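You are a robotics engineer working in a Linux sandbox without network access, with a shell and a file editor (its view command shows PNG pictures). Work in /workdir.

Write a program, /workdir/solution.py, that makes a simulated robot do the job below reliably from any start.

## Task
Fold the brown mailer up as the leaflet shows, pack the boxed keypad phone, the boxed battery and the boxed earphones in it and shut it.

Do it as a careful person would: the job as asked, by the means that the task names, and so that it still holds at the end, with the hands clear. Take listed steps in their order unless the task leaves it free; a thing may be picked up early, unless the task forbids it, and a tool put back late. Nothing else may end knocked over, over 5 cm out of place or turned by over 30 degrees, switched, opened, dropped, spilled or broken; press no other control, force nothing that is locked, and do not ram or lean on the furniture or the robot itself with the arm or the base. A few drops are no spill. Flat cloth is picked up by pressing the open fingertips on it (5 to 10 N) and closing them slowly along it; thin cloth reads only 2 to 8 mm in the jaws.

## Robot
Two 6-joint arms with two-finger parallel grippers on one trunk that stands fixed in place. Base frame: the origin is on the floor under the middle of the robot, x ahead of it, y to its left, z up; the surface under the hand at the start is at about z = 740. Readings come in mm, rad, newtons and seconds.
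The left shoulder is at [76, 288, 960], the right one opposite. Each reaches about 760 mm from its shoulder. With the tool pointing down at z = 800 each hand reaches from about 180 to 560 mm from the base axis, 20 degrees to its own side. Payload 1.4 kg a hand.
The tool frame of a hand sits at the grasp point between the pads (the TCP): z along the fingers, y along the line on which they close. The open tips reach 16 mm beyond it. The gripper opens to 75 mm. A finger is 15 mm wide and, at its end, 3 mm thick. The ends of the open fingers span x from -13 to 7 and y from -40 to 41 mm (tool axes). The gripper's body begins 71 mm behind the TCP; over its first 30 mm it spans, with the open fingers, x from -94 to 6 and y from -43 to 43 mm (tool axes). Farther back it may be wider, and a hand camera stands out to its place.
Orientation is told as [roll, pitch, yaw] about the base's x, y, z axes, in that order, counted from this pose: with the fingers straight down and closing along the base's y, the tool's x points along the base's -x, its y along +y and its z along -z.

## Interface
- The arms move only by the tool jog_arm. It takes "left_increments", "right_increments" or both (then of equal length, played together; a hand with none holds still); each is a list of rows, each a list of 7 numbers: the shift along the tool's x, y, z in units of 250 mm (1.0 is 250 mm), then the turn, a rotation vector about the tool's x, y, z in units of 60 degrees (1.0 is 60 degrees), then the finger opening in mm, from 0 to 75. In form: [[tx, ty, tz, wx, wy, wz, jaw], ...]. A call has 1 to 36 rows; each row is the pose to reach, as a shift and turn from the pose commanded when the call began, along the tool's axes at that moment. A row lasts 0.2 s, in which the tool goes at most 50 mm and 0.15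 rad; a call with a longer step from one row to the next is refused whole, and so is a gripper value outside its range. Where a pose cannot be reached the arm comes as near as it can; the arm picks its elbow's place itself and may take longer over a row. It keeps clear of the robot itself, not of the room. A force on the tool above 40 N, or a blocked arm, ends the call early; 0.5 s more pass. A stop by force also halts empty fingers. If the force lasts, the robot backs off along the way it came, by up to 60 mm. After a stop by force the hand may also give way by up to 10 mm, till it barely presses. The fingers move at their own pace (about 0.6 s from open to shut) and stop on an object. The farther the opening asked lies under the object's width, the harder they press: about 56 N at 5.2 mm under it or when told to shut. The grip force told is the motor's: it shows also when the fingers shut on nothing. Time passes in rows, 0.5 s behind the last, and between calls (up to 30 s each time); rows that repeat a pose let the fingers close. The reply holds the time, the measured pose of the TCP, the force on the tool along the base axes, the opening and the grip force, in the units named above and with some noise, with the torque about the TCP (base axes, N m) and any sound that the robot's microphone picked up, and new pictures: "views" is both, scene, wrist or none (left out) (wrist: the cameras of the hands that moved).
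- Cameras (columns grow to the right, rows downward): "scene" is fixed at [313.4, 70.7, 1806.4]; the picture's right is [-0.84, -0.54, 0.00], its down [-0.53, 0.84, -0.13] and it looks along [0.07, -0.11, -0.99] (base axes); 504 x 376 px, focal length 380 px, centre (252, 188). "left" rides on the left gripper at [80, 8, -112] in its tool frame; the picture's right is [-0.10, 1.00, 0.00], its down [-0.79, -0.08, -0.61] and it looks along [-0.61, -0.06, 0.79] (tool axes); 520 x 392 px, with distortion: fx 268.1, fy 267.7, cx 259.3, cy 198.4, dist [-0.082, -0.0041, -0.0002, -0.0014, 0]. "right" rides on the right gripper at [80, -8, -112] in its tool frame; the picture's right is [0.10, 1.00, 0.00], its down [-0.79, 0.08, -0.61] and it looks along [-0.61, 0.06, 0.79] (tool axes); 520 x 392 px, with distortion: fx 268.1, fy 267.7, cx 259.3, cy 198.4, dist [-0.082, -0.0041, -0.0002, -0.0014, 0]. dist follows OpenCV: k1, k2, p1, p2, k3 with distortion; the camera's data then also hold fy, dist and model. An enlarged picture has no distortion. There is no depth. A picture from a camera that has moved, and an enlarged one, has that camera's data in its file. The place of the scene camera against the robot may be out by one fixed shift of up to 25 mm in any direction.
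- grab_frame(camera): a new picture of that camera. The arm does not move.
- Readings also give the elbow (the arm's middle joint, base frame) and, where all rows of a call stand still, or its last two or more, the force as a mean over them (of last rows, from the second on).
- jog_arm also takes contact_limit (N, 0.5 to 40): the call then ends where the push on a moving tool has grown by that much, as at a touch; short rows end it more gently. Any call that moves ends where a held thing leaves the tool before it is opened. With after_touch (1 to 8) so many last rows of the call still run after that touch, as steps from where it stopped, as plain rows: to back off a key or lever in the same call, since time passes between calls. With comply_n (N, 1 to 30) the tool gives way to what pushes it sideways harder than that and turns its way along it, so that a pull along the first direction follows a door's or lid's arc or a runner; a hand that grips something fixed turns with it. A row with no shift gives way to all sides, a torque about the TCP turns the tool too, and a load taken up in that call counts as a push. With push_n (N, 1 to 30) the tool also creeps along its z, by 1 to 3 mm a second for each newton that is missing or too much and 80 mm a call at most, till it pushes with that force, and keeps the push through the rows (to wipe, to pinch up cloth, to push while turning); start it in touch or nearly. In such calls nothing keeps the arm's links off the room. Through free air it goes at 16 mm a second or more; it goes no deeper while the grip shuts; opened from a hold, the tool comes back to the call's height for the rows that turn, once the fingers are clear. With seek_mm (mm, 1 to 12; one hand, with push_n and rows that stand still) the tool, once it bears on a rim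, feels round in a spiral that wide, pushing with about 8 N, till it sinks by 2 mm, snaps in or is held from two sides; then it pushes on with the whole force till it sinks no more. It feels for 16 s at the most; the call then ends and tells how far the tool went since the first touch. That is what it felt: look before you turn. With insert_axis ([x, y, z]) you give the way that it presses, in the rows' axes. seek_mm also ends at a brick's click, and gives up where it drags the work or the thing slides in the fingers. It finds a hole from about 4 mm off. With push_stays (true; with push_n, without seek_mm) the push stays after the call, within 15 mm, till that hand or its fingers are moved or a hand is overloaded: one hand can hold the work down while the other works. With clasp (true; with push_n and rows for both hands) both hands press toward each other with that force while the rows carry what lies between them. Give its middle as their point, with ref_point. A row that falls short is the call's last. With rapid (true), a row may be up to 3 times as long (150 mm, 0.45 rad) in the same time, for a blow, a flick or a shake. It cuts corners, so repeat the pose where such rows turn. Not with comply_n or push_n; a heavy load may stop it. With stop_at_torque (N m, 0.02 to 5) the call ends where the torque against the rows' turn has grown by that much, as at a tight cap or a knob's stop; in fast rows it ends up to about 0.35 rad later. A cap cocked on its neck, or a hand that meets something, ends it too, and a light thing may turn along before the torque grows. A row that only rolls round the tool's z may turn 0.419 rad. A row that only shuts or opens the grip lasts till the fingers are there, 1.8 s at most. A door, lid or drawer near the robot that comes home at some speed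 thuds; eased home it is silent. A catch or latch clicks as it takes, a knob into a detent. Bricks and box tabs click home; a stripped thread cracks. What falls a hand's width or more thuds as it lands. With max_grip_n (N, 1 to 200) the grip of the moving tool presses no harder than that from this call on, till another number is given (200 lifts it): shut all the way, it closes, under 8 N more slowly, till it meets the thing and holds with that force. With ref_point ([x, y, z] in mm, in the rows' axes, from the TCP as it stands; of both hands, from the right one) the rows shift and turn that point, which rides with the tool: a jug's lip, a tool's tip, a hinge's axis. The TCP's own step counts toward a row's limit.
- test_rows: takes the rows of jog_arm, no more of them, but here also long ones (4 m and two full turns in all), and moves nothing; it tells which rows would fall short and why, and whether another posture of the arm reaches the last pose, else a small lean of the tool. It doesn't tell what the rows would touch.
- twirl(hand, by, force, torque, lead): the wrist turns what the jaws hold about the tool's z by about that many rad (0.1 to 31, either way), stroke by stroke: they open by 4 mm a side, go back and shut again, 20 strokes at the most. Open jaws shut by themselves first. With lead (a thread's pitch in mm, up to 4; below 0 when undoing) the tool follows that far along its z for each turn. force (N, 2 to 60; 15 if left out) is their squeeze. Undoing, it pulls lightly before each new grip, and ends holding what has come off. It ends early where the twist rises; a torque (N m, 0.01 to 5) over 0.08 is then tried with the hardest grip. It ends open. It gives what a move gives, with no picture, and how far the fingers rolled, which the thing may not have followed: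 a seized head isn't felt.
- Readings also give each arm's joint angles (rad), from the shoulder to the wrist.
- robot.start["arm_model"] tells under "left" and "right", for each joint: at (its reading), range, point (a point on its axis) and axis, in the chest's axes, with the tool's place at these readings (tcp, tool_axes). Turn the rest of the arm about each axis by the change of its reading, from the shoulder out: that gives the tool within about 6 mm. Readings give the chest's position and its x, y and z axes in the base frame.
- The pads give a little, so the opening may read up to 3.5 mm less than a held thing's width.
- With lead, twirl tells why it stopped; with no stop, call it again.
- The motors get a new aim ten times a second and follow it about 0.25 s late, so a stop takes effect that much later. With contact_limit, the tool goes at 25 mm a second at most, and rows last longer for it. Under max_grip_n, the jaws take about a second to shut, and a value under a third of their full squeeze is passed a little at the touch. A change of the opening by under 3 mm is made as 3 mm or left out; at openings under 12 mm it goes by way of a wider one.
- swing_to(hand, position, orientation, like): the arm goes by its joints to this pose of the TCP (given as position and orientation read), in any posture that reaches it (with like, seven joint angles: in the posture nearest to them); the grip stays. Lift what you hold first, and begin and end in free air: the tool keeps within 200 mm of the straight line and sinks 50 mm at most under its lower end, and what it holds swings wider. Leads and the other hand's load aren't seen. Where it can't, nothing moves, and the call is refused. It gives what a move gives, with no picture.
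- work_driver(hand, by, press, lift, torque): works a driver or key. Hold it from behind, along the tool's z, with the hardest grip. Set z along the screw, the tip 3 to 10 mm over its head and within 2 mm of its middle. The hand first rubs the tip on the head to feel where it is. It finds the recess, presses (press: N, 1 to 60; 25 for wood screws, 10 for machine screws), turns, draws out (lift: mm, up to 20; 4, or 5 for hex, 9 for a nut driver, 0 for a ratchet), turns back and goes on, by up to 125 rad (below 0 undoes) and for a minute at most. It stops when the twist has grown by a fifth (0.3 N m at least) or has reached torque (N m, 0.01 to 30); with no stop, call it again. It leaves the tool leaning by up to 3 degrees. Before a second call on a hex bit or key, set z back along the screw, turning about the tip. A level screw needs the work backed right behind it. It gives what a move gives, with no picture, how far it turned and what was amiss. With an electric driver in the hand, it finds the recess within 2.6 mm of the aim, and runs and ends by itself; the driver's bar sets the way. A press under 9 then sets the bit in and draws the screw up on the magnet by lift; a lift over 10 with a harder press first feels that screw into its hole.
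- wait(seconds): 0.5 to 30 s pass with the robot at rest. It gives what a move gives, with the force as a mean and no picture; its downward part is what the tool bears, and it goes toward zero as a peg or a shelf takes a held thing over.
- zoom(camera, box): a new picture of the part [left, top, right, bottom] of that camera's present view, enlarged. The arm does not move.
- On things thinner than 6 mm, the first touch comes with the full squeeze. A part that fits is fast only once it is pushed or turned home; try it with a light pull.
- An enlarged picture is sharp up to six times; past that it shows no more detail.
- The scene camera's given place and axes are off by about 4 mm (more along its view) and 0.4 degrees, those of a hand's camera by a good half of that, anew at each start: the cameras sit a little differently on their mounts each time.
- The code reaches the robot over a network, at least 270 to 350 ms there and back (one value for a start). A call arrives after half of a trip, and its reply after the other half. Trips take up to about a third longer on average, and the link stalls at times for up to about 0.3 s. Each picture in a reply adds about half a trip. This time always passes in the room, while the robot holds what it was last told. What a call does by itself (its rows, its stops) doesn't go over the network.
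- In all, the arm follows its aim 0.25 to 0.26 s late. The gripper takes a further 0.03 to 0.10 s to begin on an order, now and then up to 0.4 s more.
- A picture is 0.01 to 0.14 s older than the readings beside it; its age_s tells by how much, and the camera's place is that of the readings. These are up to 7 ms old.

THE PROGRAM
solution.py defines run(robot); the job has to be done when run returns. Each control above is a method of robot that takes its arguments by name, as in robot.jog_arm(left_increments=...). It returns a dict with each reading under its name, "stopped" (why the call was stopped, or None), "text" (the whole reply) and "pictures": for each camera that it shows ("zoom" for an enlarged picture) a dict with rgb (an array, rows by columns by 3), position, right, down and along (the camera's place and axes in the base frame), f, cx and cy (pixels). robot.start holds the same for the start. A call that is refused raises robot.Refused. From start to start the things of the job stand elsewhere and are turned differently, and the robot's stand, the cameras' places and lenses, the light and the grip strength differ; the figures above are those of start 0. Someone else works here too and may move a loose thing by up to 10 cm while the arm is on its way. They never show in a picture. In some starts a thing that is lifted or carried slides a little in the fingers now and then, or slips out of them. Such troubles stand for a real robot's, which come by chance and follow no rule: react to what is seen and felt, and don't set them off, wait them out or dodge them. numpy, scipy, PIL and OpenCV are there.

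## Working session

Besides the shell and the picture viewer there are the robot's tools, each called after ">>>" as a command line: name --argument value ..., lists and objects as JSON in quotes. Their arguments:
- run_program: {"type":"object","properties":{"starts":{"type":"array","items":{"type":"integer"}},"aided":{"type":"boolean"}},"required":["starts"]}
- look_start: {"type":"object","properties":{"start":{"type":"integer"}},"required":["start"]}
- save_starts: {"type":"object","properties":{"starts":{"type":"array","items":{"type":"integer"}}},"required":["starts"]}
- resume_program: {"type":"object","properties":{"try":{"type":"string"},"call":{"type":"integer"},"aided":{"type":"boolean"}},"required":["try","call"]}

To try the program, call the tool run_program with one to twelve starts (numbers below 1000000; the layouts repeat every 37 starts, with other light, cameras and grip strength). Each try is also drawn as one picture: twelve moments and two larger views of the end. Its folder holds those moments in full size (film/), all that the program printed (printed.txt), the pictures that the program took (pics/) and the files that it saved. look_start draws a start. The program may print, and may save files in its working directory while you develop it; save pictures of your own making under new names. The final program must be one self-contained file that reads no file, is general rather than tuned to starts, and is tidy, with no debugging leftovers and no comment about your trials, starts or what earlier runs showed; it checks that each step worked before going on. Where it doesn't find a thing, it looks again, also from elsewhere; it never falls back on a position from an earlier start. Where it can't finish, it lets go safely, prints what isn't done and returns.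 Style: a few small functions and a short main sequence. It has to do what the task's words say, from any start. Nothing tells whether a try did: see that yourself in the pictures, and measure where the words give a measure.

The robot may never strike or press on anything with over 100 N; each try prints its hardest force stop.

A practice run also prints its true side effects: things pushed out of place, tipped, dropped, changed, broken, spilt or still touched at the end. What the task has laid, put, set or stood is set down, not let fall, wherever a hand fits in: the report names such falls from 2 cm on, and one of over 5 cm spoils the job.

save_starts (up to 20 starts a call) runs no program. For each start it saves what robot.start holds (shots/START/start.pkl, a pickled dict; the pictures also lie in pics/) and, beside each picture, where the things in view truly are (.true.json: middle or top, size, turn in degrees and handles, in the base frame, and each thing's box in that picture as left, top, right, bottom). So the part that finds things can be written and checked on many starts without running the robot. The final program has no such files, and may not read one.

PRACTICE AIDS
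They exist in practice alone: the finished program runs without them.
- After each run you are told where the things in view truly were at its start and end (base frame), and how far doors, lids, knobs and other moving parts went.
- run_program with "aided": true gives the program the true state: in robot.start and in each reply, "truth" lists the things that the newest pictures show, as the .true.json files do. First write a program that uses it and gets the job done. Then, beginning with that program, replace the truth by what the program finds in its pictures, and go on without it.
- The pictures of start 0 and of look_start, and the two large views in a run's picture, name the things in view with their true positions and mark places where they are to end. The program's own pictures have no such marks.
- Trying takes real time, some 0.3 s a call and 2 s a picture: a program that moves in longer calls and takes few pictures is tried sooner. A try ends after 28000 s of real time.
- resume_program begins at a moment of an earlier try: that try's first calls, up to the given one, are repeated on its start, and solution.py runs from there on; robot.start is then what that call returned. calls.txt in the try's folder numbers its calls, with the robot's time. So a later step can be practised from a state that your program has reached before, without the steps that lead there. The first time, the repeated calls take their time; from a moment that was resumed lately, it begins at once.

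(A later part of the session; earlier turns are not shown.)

```bash
cd /workdir && cat src/f_fold.py src/g_sides.py dev/x14.py
```

```text
# ---------------------------------------------------------------- folding the end walls and their ears

BACK, FRONT, LID, TUCK = ("back", 0), ("front", 0), ("lid", 0), ("tuck", 0)
END = {BACK: 1, FRONT: -1}
EDGE, HEEL = (4, 0, 16), (-4.5, 0, 16)                       # the shut tips at their straight and their slanted edge
WORK, NEAR = Mailer(450, -10, 0), Mailer(422, -10, 0)


def ear(wall, side):
    return wall[0] + " ear", side


def read(table, angle):
    """The values that a table, with angles in its first column, gives for an angle."""
    angles, *columns = np.transpose(table)
    return [np.interp(angle, angles, column) for column in columns]


def slant(lean, twist):
    """Lean and twist of a hand that comes in from its side, leaning along the line on which it closes."""
    s, c = sincos(twist)
    return (lean * s, -lean * c), twist


def hold(job, side, spot, lean, twist, force, height=30):
    """Aims that set the shut fingers down on the card and press."""
    return [job.box.aim(side, (*spot, z), lean, twist, 0, np.multiply(force, share))
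            for z, share in ((height, 0), (14, 0), (5, 0.1), (5, 1))]


def shifted(job, side, aim, *shifts):
    """The aim, without its force, moved by each of these shifts in the mailer's frame."""
    return [replace(aim, point=aim.point + yaw(job.box.heading) @ [x, y * side, z], force=np.zeros(3)) for x, y, z in shifts]


def rise(job, side, height=30):
    """Aims that ease a hand's pressure and lift it straight up."""
    return shifted(job, side, job.arms[side].aim, (0, 0, 3), (0, 0, height))


def aside(job, side):
    """Where a hand waits, clear of the box and with a view of it."""
    return job.box.aim(side, (-20, 200, 140), (10, -45))


def gate(job, side, twist=-90):
    """Where a hand turns on its way in over the floor, or out."""
    return job.box.aim(side, (-10, 170, 110), (5, -28), twist)


def hold_front(job, side, force=13):
    """Pinch the front wall, stand it upright, draw the box to the near work place and press it down."""
    def grip(angle, z, jaw, force=0):
        x = -59 - 50 * sincos(angle)[1]
        return box.aim(side, (x, 48, z), (0, -22), -90, jaw, (0, -0.15 * force, -force))
    box = job.box
    rest, box.angle[FRONT] = box.angle[FRONT], 90
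    job.move({side: [gate(job, side), grip(rest, 95, 44)]})
    job.move({side: [grip(rest, 38, 44)] * 2 + [grip(90, 38, 20)] + [grip(90, 38, 0)] * 4}, 20)
    if np.linalg.norm(box.place - NEAR.place) > 15 or abs(box.heading) > 5:
        box.place, box.heading = NEAR.place.copy(), NEAR.heading
        job.move({side: [grip(90, 38, 0, 0.5)] * 2}, 8)
    job.move({side: [grip(90, 38, 0, force)]})
    job.measure({-side: [aside(job, -side)]}, {BACK: (box.angle[BACK] - 12, 95)})


def let_go(job, side, jaw=36):
    """Ease a hand's pressure, open it, and lift it out."""
    eased, up = shifted(job, side, job.arms[side].aim, (0, 0, 1), (0, 10, 60))
    job.move({side: [eased] * 2 + [replace(eased, jaw=jaw)] * 4 + [replace(up, jaw=jaw), gate(job, side)]}, 25)


def survey(job, folds):
    job.measure({side: [aside(job, side)] for side in NAME}, folds)


def scrape(job, side, flap, x, edge, peak, push=8):
    """Lift a flat flap by the friction of one pad on its cut edge."""
    def pad(angle, out=0, push=0, lift=0, z=0.5):
        box = job.box.folded({(flap, side): angle})
        return box.aim(side, (x, edge + out, z), (0, -8), 0, 56, (0, -push, lift), (1, 28, 16), flap)
    job.move({side: [pad(0, 8, z=50), pad(0, 8, z=8)]}, 25)
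    job.move({side: [pad(0, 8, 0, -1), pad(0, 8, 0, -3), pad(0, 8, 0, -3), pad(0, 3, 1, -2), pad(0, 0, 2, -2)]
              + [pad(0, 0, push, lift) for lift in np.arange(-2, 1.1, 0.5)]}, 4)
    job.move({side: [pad(angle, 0, push, 1) for angle in np.linspace(5, peak, 5)]}, 3)
    job.move({side: [pad(peak, 0, 1, 1), pad(peak - 5, 12), pad(peak / 2, 25)]}, 10)


def loosen_ear(job, wall):
    """Bend a wall's left ear off the table, so that a finger fits under it."""
    end, flap = END[wall], ear(wall, LEFT)
    for _ in range(4):
        if job.box.angle[flap] > 8:
            return
        job.move({RIGHT: hold(job, RIGHT, (15 * end + 15, 48), (14, -22), -90, (0, -3, -17))}, 25)
        scrape(job, LEFT, flap[0], 83 * end, 149.5, 48)
        job.measure({LEFT: [job.box.aim(LEFT, (70 * end - 10, 190, 70), (5, -35), 10, 75)]}, {flap: (0, 45)})
        job.move({RIGHT: rise(job, RIGHT)})
    raise Failed("an ear does not come off the table")


PRIES = {                                   # wall's angle, finger's y and z on the wall, its lean, twist and roll
    BACK: [(0, 100, 3, 66, 35, 0), (3, 98, 2, 66, 35, 0), (10, 94, 0, 66, 35, 0), (20, 91, -2, 68, 30, 8),
           (40, 90, -3, 72, 20, 20), (64, 90, -3, 74, 12, 33)],
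    FRONT: [(0, 100, 3, 66, 30, 0), (3, 98, 2, 66, 30, 0), (10, 93, 0, 66, 28, 0), (20, 92, -2, 66, 28, 0),
            (40, 91, -3, 66, 28, 0), (60, 90, -3, 63, 32, 0), (85, 90, -3, 58, 38, 0)]}


def pry(job, wall):
    """Wedge the lower one of the open fingers under the ear and raise the wall on it."""
    end, table = END[wall], PRIES[wall]
    peak, rest = table[-1][0], table[-1][0] / 2
    outer, inner = (112, 84) if wall == BACK else (107, 97)

    def finger(angle, push=0, lift=0, x=outer, out=0, up=0):
        y, z, lean, twist, roll = read(table, angle)
        return job.box.folded({wall: angle}).aim(LEFT, (x * end, y + out, z + up), *slant(lean, twist), 75,
                                                 (0, -push, lift), (3, 37.5, 16), wall[0], -roll)
    holder = (hold(job, RIGHT, (10, 15), (15, -25), -90, (2, -3, -18)) if wall == BACK else
              hold(job, RIGHT, (5, 28), (14, -27), -95, (-1.5, -4, -17)))
    job.move({LEFT: [job.box.aim(LEFT, (inner * end, 175, 30), *slant(50, 20), 75, tip=(3, 37.5, 16)),
                     finger(0, x=inner, out=70, up=17), finger(0, x=inner, out=60, up=3)], RIGHT: holder}, 25)
    job.move({LEFT: [finger(0, 0, -0.5, inner + 3, 45), finger(0, 1, 0, 104, 20, 1), finger(0, 2, -0.5, out=3), finger(0, 4)]}, 6)
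    job.move({LEFT: [finger(3, 4, 5)]}, 3); note('3', LEFT)
    job.follow({LEFT: [finger(row[0], 3 if row[0] < 30 or wall == BACK else 1, 5) for row in table[2:]]}, [LEFT], most=9); note('pried', LEFT)
    job.move({LEFT: [finger(0.77 * peak, lift=1.5), finger(rest, up=-3), finger(rest, x=inner + 10, out=80)]}, 12)
    job.measure({LEFT: [job.box.aim(LEFT, (65 * end, 200, 65), (10, -48), 10, 75), job.box.aim(LEFT, (30 * end + 10, 185, 135), (15, -35), 5)]},
                {wall: (0, 70), ear(wall, LEFT): (0, 90)})
    job.move({RIGHT: rise(job, RIGHT)})


BACK_PUSH = [                               # wall's angle, finger's place on the blank, its lean and twist, its push
    (30, 184, 108, -24, 20, -74, 15, 2), (55, 184, 108, -14, 11, -75, 8, 2), (75, 184, 108, -8, 0, -72, 0, 2),
    (95, 184, 108, -4, -7, -66, -6, 2), (122, 184, 108, -3, -8, -54, -8, 2), (132, 150, 69, -3, -8, -38, -35, 3),
    (142, 114, 30, -3, -8, -24, -70, 5), (155, 114, 30, -3, -8, -24, -70, 10), (170, 114, 30, -3, -8, -24, -70, 14)]


def push_back(job):
    """Bend the back wall forward by the lid's wing and let it spring back. Once it stands half way,
    the other hand holds a side flap instead of the floor, and the finger slides down onto the wall and irons it."""
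    rest = job.box.angle[BACK]
    peak, after = (170, 85) if rest > 52 else (122, 62)

    def finger(angle, share=0, out=0, off=0):
        x, y, z, *lean, twist, push = read(BACK_PUSH, angle)
        return job.box.folded({BACK: angle}).aim(LEFT, (x, y + out, z - off), lean, twist, 0,
                                                 np.array([-0.25, 0, 1]) * push * share, EDGE, "back")

    def holder(angle):
        lean, force = read([(55, 18, 16), (75, 28, 14), (95, 38, 11), (120, 47, 9)], angle)
        return (hold(job, RIGHT, (10, 157), (5, -28), 0, (1, -3, -16)) if peak > 130 else
                hold(job, RIGHT, (-30, 22), (lean, -10), -90, (2.3, 0, -force)))
    angles = [row[0] for row in BACK_PUSH if rest + 15 < row[0] <= peak]
    job.move({LEFT: [finger(rest, out=92, off=-15), finger(rest, out=67)], RIGHT: holder(0)}, 25)
    job.move({LEFT: [finger(rest, off=2), finger(rest + 10, 0.25)]}, 12)
    for angle in angles:
        job.follow({LEFT: [finger(angle, 1)], RIGHT: holder(angle)[-1:]}, [LEFT], step=18, most=3 + read(BACK_PUSH, angle)[-1], slack=7); note('%d'%angle, LEFT, RIGHT)
    angles = [angle for angle in angles[-2::-1] if angle > after] + [after]
    job.move({LEFT: [finger(angle, 0.4 * (angle > after)) for angle in angles] + [finger(after, off=5), finger(after, out=72, off=5)],
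              RIGHT: [holder(angle)[-1] for angle in angles]}, 20)
    job.measure({LEFT: [job.box.aim(LEFT, (40, 210, 150), (10, -45), 10), job.box.aim(LEFT, (-30, 190, 170), (20, -35), 25)]},
                {BACK: (15, 110), **{ear(BACK, side): (-50, 40) for side in NAME}})
    job.move({RIGHT: rise(job, RIGHT)})


def push_front(job):
    """Ride up the front wall with the fingers' slanted edge and press it nearly flat onto the floor."""
    def finger(angle, off=0, share=1, y=65):
        lean, twist, down = read([(45, 36, 55, 0.5), (80, 32, 18, 0.5), (100, 15, 0, 6), (125, 10, 0, 6), (150, 18, 0, 1), (175, 22, 0, 1)], angle)
        s, c = sincos(max(135 - lean - angle, 0))
        return job.box.folded({FRONT: angle}).aim(LEFT, (-122 + 20 * c, y, -20 * s - off), (lean, -22), twist, 0,
                                                  np.array([down, 0, 4.5]) * share, HEEL, "front")

    def holder(angle):
        pull, force = read([(40, 1, 16), (90, 1.5, 16), (120, 1, 16), (150, 0.5, 9), (170, 0, 9)], angle)
        return hold(job, RIGHT, (30, 25), (15, -22), -95, (-pull, -3, -force))
    rest, peak = job.box.angle[FRONT], 178
    job.move({LEFT: [finger(rest + 10, 25, 0, 170), finger(rest, 10, 0, 130)], RIGHT: holder(rest)}, 25)
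    job.move({LEFT: [finger(rest, 8, 0), finger(rest + 10, 0, 0.3)]}, 10)
    angles = np.linspace(rest + 25, peak, 8)
    job.follow({LEFT: [finger(angle) for angle in angles], RIGHT: [holder(angle)[-1] for angle in angles]}, [LEFT], step=12, most=11, slack=6); note('peak', LEFT, RIGHT)
    job.move({LEFT: [finger(angle, 0, (angle - 90) / (peak - 90)) for angle in np.linspace(peak, 90, 5)[1:]]
              + [finger(90, 15, 0), finger(90, 15, 0, 170)]}, 15)
    job.move({RIGHT: rise(job, RIGHT, 12) + [job.box.aim(RIGHT, (0, 60, 70), (16, -18), -92), gate(job, RIGHT)]})
    survey(job, {FRONT: (30, 110), **{ear(FRONT, side): (-50, 40) for side in NAME}})


def raise_wall(job, wall):
    """Stand an end wall up. Card springs back by half, so it has to be bent nearly flat onto the floor."""
    job.move({RIGHT: [gate(job, RIGHT)]})
    for _ in range(7):
        if job.box.angle[wall] > 82:
            return
        if job.box.angle[wall] < 18:
            loosen_ear(job, wall)
            pry(job, wall)
        else:
            (push_back if wall == BACK else push_front)(job)
    raise Failed("the %s wall does not stay up" % wall[0])


def centre(job):
    """Slide the box to the work place by its flat side flaps."""
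    box = job.box
    for _ in range(4):
        if np.linalg.norm(box.place - WORK.place) < 15 and abs(box.heading) < 5:
            return
        drag(job, [between(box, WORK, share) for share in np.linspace(0, 1, 5)], {side: (-25, 190 * side, 0) for side in NAME})
        survey(job, {})
    raise Failed("the mailer does not slide to the work place")


def bend(job, side, fold, spot, postures, force, lead=25, way=(0, 1, 0.25)):
    """Push a panel at a spot with the shut fingers, up to the last angle of their postures, and let it spring back.
    The postures are rows of angle, lean and twist; the fingers come and go along `way`."""
    def finger(angle, push=0):
        *lean, twist = read(postures, angle)
        return job.box.folded({fold: angle}).aim(side, (*spot, -4), lean, twist, 0, (0, 0, push), EDGE, fold[0])
    rest, peak = job.box.angle[fold], postures[-1][0]
    first, after = finger(rest - lead), max(0.55 * peak, rest)
    job.move({side: shifted(job, side, first, np.multiply(way, 70) + 50 * UP, np.multiply(way, 40))})
    job.move({side: [first]}, 12); note('at', side)
    job.follow({side: [finger(angle, force) for angle in np.linspace(min(rest + 15, peak), peak, 8)]}, [side], step=16, most=3 * force, slack=5); note('peak', side)
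    job.move({side: [finger(peak + share * (after - peak), force * (1 - share)) for share in (0.3, 0.65, 1)]
              + shifted(job, side, finger(after - 4), np.multiply(way, 15), np.multiply(way, 80) + 20 * UP)}, 15); note('off', side)
    job.box.angle[fold] = after


EAR_STROKES = [                             # wall, the ear's angle below which the stroke is needed, postures
    (BACK, 40, [(-62, 0, -55, -45), (-38, 8, -55, -30), (0, 15, -55, -15), (40, 15, -55, 0), (70, 15, -55, 15), (100, 22, -49, 30)]),
    (BACK, 72, [(25, 10, -48, -114), (60, 20, -48, -114), (90, 15, -48, -105), (125, 15, -47, -100), (160, 25, -45, -90)]),
    (FRONT, 72, [(0, 30, -40, -75), (70, 30, -40, -60), (110, 18, -44, -65), (160, 2, -46, -75)])]


def fold_ears(job, side):
    """Swing both ears of a side in between the walls."""
    ears = [ear(wall, side) for wall in END]
    for _ in range(3):
        hold_front(job, -side)
        for wall, below, postures in EAR_STROKES:
            if job.box.angle[ear(wall, side)] < below:
                bend(job, side, ear(wall, side), (74 * END[wall], 139), postures, 1.5, 25 + 5 * END[wall])
        let_go(job, -side)
        survey(job, {**{flap: (-40, 110) for flap in ears}, **{wall: (60, 100) for wall in END}})
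        if min(job.box.angle[flap] for flap in ears) >= 72:
            return
    raise Failed("the ears do not stay in")


# ---------------------------------------------------------------- the double side walls

def rolled(job, side, outer, curl):
    """The mailer with a side's outer wall at an angle and its two further creases curled by so much in all."""
    rim = min(0.7 * curl, 90)
    return job.box.folded({("outer", side): outer, ("rim", side): rim, ("inner", side): curl - rim})


def lift_side(job, side):
    """Bend a side flap off the table by the friction of one pad on its cut edge."""
    def pad(angle, out=0, push=0, lift=0, z=0.5):
        box = rolled(job, side, angle, min(angle, 20))
        return box.aim(side, (-30, 229 + out, z), (angle / 3, -8 - angle / 3), 0, 56, (0, -push, lift), (1, 28, 16), "inner")
    job.move({side: [pad(0, 8, z=50), pad(0, 8, z=8)]}, 25)
    job.move({side: [pad(0, 8, 0, -1), pad(0, 8, 0, -3), pad(0, 8, 0, -3), pad(0, 3, 1, -2), pad(0, 0, 2, -2)]
              + [pad(0, 0, 7, lift) for lift in np.arange(-2, 1.1, 0.5)]
              + [pad(angle, 0, push, 1.2) for angle, push in ((3, 6), (10, 5), (20, 4), (35, 3), (60, 2.5))]}, 4); note('lifted', side, -side)
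    job.move({side: [pad(45, 0, 1, 0.5), pad(30, 3), pad(25, 25)]}, 10)
    job.measure({side: [aside(job, side)]}, {("outer", side): (0, 60), ("rim", side): (0, 15)})


def square_back(job, side):
    """Nudge the back wall upright, till its ears stand on the floor."""
    def finger(angle, push=0, y=122):
        return job.box.folded({BACK: angle}).aim(side, (175, y, -4), (6, -64), -20, 0, (0, 0, push), EDGE, "back")
    rest = job.box.angle[BACK]
    job.move({side: [finger(rest - 10, y=175)]})
    job.move({side: [finger(rest - 10)]}, 20)
    job.follow({side: [finger(rest + 3, 0.5), finger(99, 1.5)]}, [side], most=3); note('square', side, -side)
    job.move({side: [finger(85), finger(85, y=185)]}, 15); note('off', side)
    job.box.angle[BACK] = 90


def roll_side(job, side):
    """Stand the outer wall up, curl the inner one down inside it and pinch them till the tabs are in their slots."""
    def finger(outer, curl, lean, jaw=0, inward=0, down=0, y=214, z=-1.5):
        aim = rolled(job, side, outer, curl).aim(side, (-22, y, z), (22, lean), 0, jaw, tip=(1, -jaw / 2, 16), on="inner")
        return replace(aim, force=yaw(job.box.heading) @ [0, -inward * side, -down])
    rest = job.box.angle["outer", side]
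    job.move({side: [finger(rest, 10, -50, y=260, z=-18)]})
    job.move({side: [finger(rest, 10, -55, z=-18)]}, 12); note('under', side)
    for way in ((rest + 15, 15, -55, 0, 0.7, -0.8, 214, -6), (70, 20, -55, 0, 1.2, -0.4), (88, 25, -50, 0, 1.7, 0), (90, 50, -40, 20, 1.8, 1.5),
                (90, 75, -25, 52, 1.2, 2.5), (90, 90, -15, 58, 0.5, 2.8)):
        job.follow({side: [finger(*way)]}, [side], step=15, most=5, slack=5); note('%d %d'%way[:2], side)
    for curl, lean, jaw, down in ((105, -8, 56, 2.7), (120, -3, 51, 2.4), (130, 0, 46, 2.2), (140, 0, 40, 1.8), (150, 0, 34, 1.5), (160, 0, 27, 1)):
        job.follow({side: [finger(90, curl, lean, jaw, 0, down, z=0)]}, [side], step=15, most=5, slack=4); note('%d'%curl, side)
    def pinch(jaw, down=0, z=20):
        return job.box.aim(side, (-21, 101 - max(jaw, 10) / 2, z), (22, 0), 0, jaw, (0, 0, -down))
    job.move({side: [pinch(20, 0.5)] * 2 + [pinch(13, 0.5)] * 3}); note('13', side)
    job.move({side: [pinch(7, 0.5)] * 4}); note('7', side); checkpoint('pinched')
    job.move({side: [pinch(7)] + [pinch(20)] * 4 + [pinch(20, z=90)]}); note('up', side)
def main(job):
    side=LEFT; roll_side(job,side); let_go(job,-side); job.box.angle.update({('outer',1):90,('rim',1):70,('inner',1):109,BACK:85,FRONT:86})
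    survey(job,{}); checkpoint('side1')
    def f(z,force=0,inward=0): return job.box.aim(side,(-12,94,z),(22,-36),0,0,(0,-inward,-force))
    def g(y,z,force=0): return job.box.aim(-side,(-12,-y,z),(22,-36),0,0,(0,-force,0))
    job.move({side:[gate(job,side,0),f(90)],-side:[job.box.aim(-side,(-15,60,130),(22,-25),0),g(40,90)]})
    job.move({side:[f(75),f(69,1),f(68,5)],-side:[g(70,30),g(78,15)]},10); note('on',side,-side)
    job.move({side:[f(68,5,1.5)]*3,-side:[g(87,14,1),g(88,14,4)]},5); note('push',side,-side)
    for F,P in ((5,5),(9,5),(13,5),(17,5),(17,8)):
        job.move({side:[f(68,F,P/2)]*2,-side:[g(88,14,P)]}); note('%d'%F,side,-side)
    job.move({side:[f(68,8)],-side:[g(75,15)]},10);note('off',side)
    job.move({side:[f(69),f(95),gate(job,side,0)],-side:[g(40,90),job.box.aim(-side,(-15,60,130),(22,-25),0)]}); note('off',side)
    survey(job,{})
def PRE(job):
    job.box.angle.update({BACK:85,FRONT:88,LID:1,**{ear(w,s):83 for w in END for s in NAME}}); job.arms.state=dict(job.box.angle); job.move({s:[aside(job,s)] for s in NAME})
RESUME=('044_start30','lifted')
```

```bash
cd /workdir && cat dev/harness.py dev/runner.py && cat dev/dry.py && cat dev/x13.py && cat dev/mont.py dev/hist.py
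```

```text
# ======== practice harness
import pickle, sys, os
np.set_printoptions(precision=2,suppress=True,linewidth=200)
def fmt(v,d=0): return '('+' '.join('%.*f'%(d,x) for x in v)+')'
class Spy:
    def __init__(s,r,n=0): s._r=r; s.n=n; s.start=r.start; s.last=r.start; s.Refused=r.Refused; s.log=[]; s.pics=[]
    def __getattr__(s,k):
        def call(**a):
            r=s.last=getattr(s._r,k)(**a); s.n+=1
            for key in r:
                if 'reach' in key or 'sound' in key or 'heard' in key: print('  !',s.n,key[:22],str(r[key])[:110])
            if r.get('stopped'): print('  STOP',s.n,r['stopped'][:100])
            s.log.append({**{x:r[x] for x in r if x!='pictures'},'n':s.n})
            if r.get('pictures'): s.pics.append({**r,'n':s.n})
            return r
        return call
TN={'front wall':'front','back wall':'back','lid':'lid','tuck flap':'tuck','front ear':'front ear','back ear':'back ear','outer wall':'outer','wall top':'rim','inner wall':'inner','lid wing':'wing'}
def true_angles(r):
    out={}
    for t in r.get('truth') or []:
        if 'now' in t:
            w=t['name'].split()[2:]; s={'left':1,'right':-1}.get(w[0],0); out[TN[' '.join(w[abs(s):])],s]=t['now']
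    return out
def true_pose(r):
    for t in r.get('truth') or []:
        if t['name']=='brown mailer': return np.array([*t['centre'][:2],TABLE]),(t['yaw']+270)%360-180,t['tilt']
def short(k): return ''.join(w[0] for w in k[0].split())+{0:k[0][1:3],1:'L',-1:'R'}[k[1]]
G={'seen':{}}
def note(tag,*sides,sync=False):
    r=G['spy'].last; arms,box=G['arms'],G['box']; T=true_angles(r); P=true_pose(r)
    ch=' '.join('%s=%g'%(short(k),v) for k,v in T.items() if abs(v-G['seen'].get(k,0))>.9); G['seen'].update(T)
    m='' if not P or fmt(P[0][:2])+str(P[1:])==G.get('pose') else 'M%s h%d t%d'%(fmt(P[0][:2]),P[1],P[2])
    if P: G['pose']=fmt(P[0][:2])+str(P[1:])
    print(G['spy'].n,tag,*['%s%s F%s%s'%(NAME[s][0],fmt(box.local(s,arms[s].tip())),fmt(yaw(-box.heading)@arms[s].force()*[1,s,1],1),' w%.0f'%arms[s].width if arms[s].aim.jaw or arms[s].width>1 else '') for s in sides],m,ch)
    if sync and P: box.place,box.heading=P[:2]; box.angle.update(T)
_search=Sight.search
def _s2(self,views,folds):
    n=_search(self,views,folds); T=true_angles(G['spy'].last); b=self.box; P=true_pose(G['spy'].last)
    print(G['spy'].n,' see',n,fmt(b.place[:2],1),'%.1f'%b.heading,'/%s %d'%(fmt(P[0][:2]),P[1]) if P else '',' '.join('%s=%.1f/%s'%(short(f),b.angle[f],T.get(f)) for f in folds)); return n
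Sight.search=_s2
def checkpoint(name):
    j=G['job']; a=j.arms; d={k:v for k,v in vars(j).items() if k not in('robot','arms','box','sight','scene')}
    pickle.dump(dict(n=G['spy'].n,arms={s:dict(command=a[s].command,error=a[s].error,aim=vars(a[s].aim)) for s in NAME},box=vars(j.box),sight=(j.sight.state,j.sight.doubt),scene=j.scene.lens,rest=d),open('ck_%s.pkl'%name,'wb')); print('== checkpoint',name,G['spy'].n,'t=%.0f'%G['spy'].last.get('time',0))
def begin(robot,resume=None):
    spy=G['spy']=Spy(robot)
    if resume:
        import glob
        d=pickle.load(open(glob.glob('/workdir/runs/%s*/ck_%s.pkl'%resume)[0],'rb')); spy.n=d['n']
        j=Job.__new__(Job); j.robot=spy; j.arms=arms=Arms(spy); j.box=Mailer(0,0,0); vars(j.box).update(d['box']); j.scene=View(d['scene']); j.sight=Sight(arms,j.box); j.sight.state,j.sight.doubt=d['sight']; vars(j).update(d['rest'])
        for s in NAME: vars(arms[s]).update(d['arms'][s]); arms[s].aim=Aim(**d['arms'][s]['aim'])
    else: j=Job(spy)
    G.update(job=j,arms=j.arms,box=j.box); return j
def end():
    pickle.dump(G['spy'].log,open('log.pkl','wb')); pickle.dump(G['spy'].pics,open('pics.pkl','wb'))

def run(robot):
    job=begin(robot,RESUME)
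    try: main(job)
    except SystemExit: print('aborted')
    except Failed as e: print('FAILED',e)
    finally: end()
import sys,glob,inspect,copy
sys.path.insert(0,'/workdir/dev')
for _f in sorted(glob.glob('/workdir/src/*.py')): exec(compile(open(_f).read(),_f,'exec'))
exec(open('/workdir/dev/clear.py').read())
from mont import mont
np.set_printoptions(precision=2,suppress=True,linewidth=200)
_aim=Mailer.aim
def _aim2(s,*a,**k):
    r=_aim(s,*a,**k); r.state=dict(s.angle) if getattr(s,'copy',0) else None; return r
_fo=Mailer.folded
def _fo2(s,a):
    r=_fo(s,a); r.copy=1; return r
Mailer.folded=_fo2
Mailer.aim=_aim2
_rep=replace
def replace(a,**k):
    r=_rep(a,**k); r.state=getattr(a,'state',None); return r
def fmt(v,d=0): return '('+' '.join('%.*f'%(d,x) for x in v)+')'
class DryArm:
    def __init__(s,side): s.side=side; s.aim=Aim(np.array([300,250.*side,960]),np.diag([-1.,1,-1]),75); s.width=3; s.name=NAME[side]
    def tip(s): return s.aim.point
    def force(s): return np.array(s.aim.force,float)
class DryArms:
    def __init__(s,box,quiet=False): s.arm={k:DryArm(k) for k in NAME}; s.box=box; s.state=dict(box.angle); s.quiet=quiet; s.shots=[]; s.reply={'stopped':None,'text':''}; s.all=[]; s.rowcount=0; s.out=[]
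    def __getitem__(s,k): return s.arm[k]
    def move(s,ways,step=40,views='none',**o):
        line=[f for f in inspect.stack(0)[1:5] if f.function not in('move','look','follow')][0]; b=copy.copy(s.box); W={};M={k:(9,0) for k in ways};D={k:0 for k in ways};G=(999,)
        for n in range(max(map(len,ways.values()))):
            legs={k:(s[k].aim,w[min(n,len(w)-1)]) for k,w in ways.items()}
            new=[getattr(w[n],'state',None) for w in ways.values() if n<len(w)]; new=[x for x in new if x]; st=dict(new[0]) if new else s.state
            if new: st={k:max((x[k] for x in new),key=lambda v:abs(v-s.box.angle[k])) for k in st}
            parts=max(gap((a.place(e.tip),a.R),(e.point,e.R),12,.15) for a,e in legs.values())
            s.rowcount+=max(gap((a.place(e.tip),a.R),(e.point,e.R),step,.125) for a,e in legs.values())
            for t in np.arange(1,parts+1)/parts:
                b.angle={k:s.state[k]+t*(st[k]-s.state[k]) for k in st}
                A={k:legs[k][0].toward(legs[k][1],t) if k in legs else s[k].aim for k in NAME}; Q={k:q_cmd(k,A[k]) for k in NAME}; QT={k:q_true(k,A[k])[0] for k in NAME}
                G=min(G,armgap(QT[1],QT[-1],A[1].jaw,A[-1].jaw)+(n,))
                for k in NAME:
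                    if k in ways:
                        q=Q[k][0]; j=np.r_[q-LOW,HIGH-q]; M[k]=min(M[k],(Q[k][1],'%d:q%d'%(n,j.argmin()%6+1) if j.min()<=Q[k][1]+1e-6 else '%d:far'%n),key=lambda x:x[0]); D[k]=max(D[k],Q[k][2])
                        tr=trunk(k,q,A[k].jaw)
                        if tr<15: M[k]=min(M[k],(tr/100,'%d:trunk'%n),key=lambda x:x[0])
                    for key,d in clearance(b,k,A[k]).items():
                        if d<{'tip':-1.6,'fing':1.5}.get(key[0],7) and d<W.get((k,)+key,(99,))[0]: W[(k,)+key]=(d,n)
            s.state=st
            for k in ways: s[k].aim=legs[k][1]
            s.all.append((b.place,b.heading,dict(st),{k:s[k].aim for k in NAME}))
        key='%s:%d'%(line.function,line.lineno)
        if not s.out or s.out[-1][0]!=key: s.out.append([key,{},0])
        rec=s.out[-1][1]; c=s.out[-1][2]; s.out[-1][2]+=len(max(ways.values(),key=len))
        def put(k,v,t):
            if v<rec.get(k,(1e9,))[0]: rec[k]=(v,t)
        for k in ways:
            if M[k][0]<.2: put((k,'m'),M[k][0],'%s m%.2f[%s+%d]'%(NAME[k][0],*M[k],c))
            if D[k]>.16: put((k,'d'),-D[k],'%s dq%.2f'%(NAME[k][0],D[k]))
        if G[0]<28: put('g',G[0],'gap%d[%d,%d]@%d'%(*G[:3],G[3]+c))
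        for k,v in W.items():
            if k[0] in ways and (v[0]<-4.5 or k[1] not in('tip','fing')): put((k[0],k[1].replace('tip','fing'),k[2]),v[0],'%s.%s-%s=%.0f@%d'%(NAME[k[0]][0],k[1],k[2],v[0],v[1]+c))
        return True
    def show(s,idx,out='/workdir/dev/a.png',views=((200,25),(270,5),(180,5)),**k):
        ims=[]
        for i in idx:
            b=copy.copy(s.box); b.place,b.heading,b.angle,A=s.all[i]; ims+=draw(b,A,views,**k)
        mont(ims,out,len(views) if len(views)>1 else 3)
def note(*a,**k): pass
def main(job):
    side=LEFT
    roll_side(job,side)
    let_go(job,-side)
    survey(job,{})
    job.overview(job.box.place,200)
    checkpoint('side1')
def PRE(job):
    job.box.angle.update({BACK:78,FRONT:88,LID:1,**{ear(w,s):83 for w in END for s in NAME}}); job.arms.state=dict(job.box.angle); job.move({s:[aside(job,s)] for s in NAME})
RESUME=('044_start30','lifted')
import cv2, numpy as np, sys
def mont(files, out, cols=3, scale=1.0, labels=None):
    ims=[cv2.imread(f) if isinstance(f,str) else f for f in files]
    ims=[cv2.resize(i,None,fx=scale,fy=scale,interpolation=cv2.INTER_CUBIC if scale>1 else cv2.INTER_AREA) for i in ims]
    h=max(i.shape[0] for i in ims); w=max(i.shape[1] for i in ims)
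    rows=(len(ims)+cols-1)//cols
    M=np.zeros((rows*h,cols*w,3),np.uint8)
    for k,i in enumerate(ims):
        r,c=divmod(k,cols); M[r*h:r*h+i.shape[0],c*w:c*w+i.shape[1]]=i
        if labels: cv2.putText(M,str(labels[k]),(c*w+4,r*h+16),0,0.55,(0,255,255),2)
    cv2.imwrite(out,M)
import pickle,sys,glob,numpy as np
run=glob.glob('/workdir/runs/%s*'%sys.argv[1])[0]; L=pickle.load(open(run+'/log.pkl','rb'))
for r in L:
    T={t['name'].replace('brown mailer ',''):t.get('now') for t in r.get('truth') or []}
    v=[T.get(k) for k in sys.argv[2:]]
    if v!=globals().get('last') and any(x is not None for x in v): print(r['n'],'%.0f'%r.get('time',0),*v,end=' | '); last=v
```

```bash
cd /workdir && ls runs | tail -5 && ls runs/050_start30 runs/050_start30/film runs/050_start30/pics && cut -c1-260 runs/050_start30/printed.txt
```

```text
046_start30
047_start30
048_start30
049_start30
050_start30
runs/050_start30:
calls.txt
ck_pinched.pkl
ck_side1.pkl
film
film.png
log.pkl
pics
pics.pkl
printed.txt
solution.py

runs/050_start30/film:
00_602s.png
01_602s.png
02_634s.png
03_634s.png
04_634s.png
05_634s.png
06_668s.png
07_668s.png
08_668s.png
09_668s.png
10_679s.png
11_679s.png

runs/050_start30/pics:
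365_left.json
365_left.png
399_left.json
399_left.png
399_right.json
399_right.png
411_left.json
411_left.png
411_right.json
411_right.png
312 under l(-20 211 44) F(0.0 -0.4 0.4) M(441 -15) h-1 t0 iL=1 feR=81.5 fro=88.4 beR=80.2 oL=25.6 feL=81.5 bac=83.8 beL=80.7
316 40 15 l(-22 182 82) F(-0.2 -0.4 0.4)  iL=2.2 rL=2.6 oL=41.9 feL=84.1 wL=1.4
321 70 20 l(-23 124 113) F(0.3 -1.4 -0.1)  iL=4.1 rL=4.9 oL=72 feL=87.8 beL=85.7 bac=81.8
324 88 25 l(-21 83 116) F(0.3 -1.5 -1.0)  iL=6.6 rL=7.8 feL=90 oL=90.4 beL=90
327 90 50 l(-21 60 104) F(0.5 -1.4 -3.4) w20  iL=12.9 rL=32.3 lid=1.3
329 90 75 l(-22 50 83) F(0.0 -0.1 -3.6) w52  rL=59.4
330 90 90 l(-23 47 71) F(0.4 0.2 -4.4) w58  rL=66.6 iL=21.8
332 105 l(-23 49 54) F(0.1 0.6 -2.6) w55  rL=74.4 iL=38.1
333 120 l(-22 53 45) F(0.7 0.1 -3.6) w51  rL=82.9 iL=42.2
334 130 l(-21 52 38) F(0.5 0.6 -3.2) w46  rL=89.3
336 140 l(-20 59 31) F(0.1 0.8 -2.8) w40  iL=48.1 rL=92.4
337 150 l(-20 65 28) F(0.5 0.6 -3.4) w34  iL=53.8 rL=96.1 bac=85.5
338 160 l(-20 72 24) F(0.1 1.2 -2.9) w27  iL=61.6 rL=97.8
339 13 l(-20 89 25) F(0.9 0.4 -2.7) w15  iL=98.1 rL=73.6
340 7 l(-20 93 25) F(1.0 -0.1 -3.2) w9 M(442 -14) h-1 t0 iL=106
== checkpoint pinched 340 t=645
341 up l(-22 92 87) F(-0.3 0.3 1.4) w20  rL=78 iL=101.2
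343  see 456 (427.7 -10.1) -0.0 /(441 -14) -1 
== checkpoint side1 343 t=656
345 on l(-16 97 66) F(0.6 -1.0 -5.1) r(-13 -77 18) F(0.4 -1.1 -0.9) M(441 -14) h-1 t0 rL=79.6 iL=99.6
  ! 346 heard click, click
346 push l(-16 95 66) F(0.3 -1.7 -4.9) r(-11 -94 24) F(0.4 -4.3 -1.8)  rL=81.5 bac=87.8
347 5 l(-16 95 67) F(0.3 -2.6 -4.6) r(-11 -94 23) F(0.6 -5.5 -1.9)  
348 9 l(-17 95 65) F(0.3 -2.6 -8.4) r(-11 -94 24) F(0.6 -5.5 -2.0)  
349 13 l(-17 96 64) F(-0.1 -2.3 -11.9) r(-11 -94 24) F(0.6 -5.5 -1.9)  
350 17 l(-18 97 63) F(-0.1 -2.3 -15.9) r(-11 -94 24) F(0.6 -5.5 -1.9)  
351 17 l(-19 96 63) F(-0.1 -3.6 -15.6) r(-11 -95 25) F(0.5 -8.1 -1.7)  
352 off l(-16 96 65) F(0.0 -0.1 -7.6)  iL=97.7
353 off l(-10 169 112) F(-0.0 -0.0 -0.3)  
354  see 438 (427.7 -9.9) 0.1 /(441 -14) -1 
```

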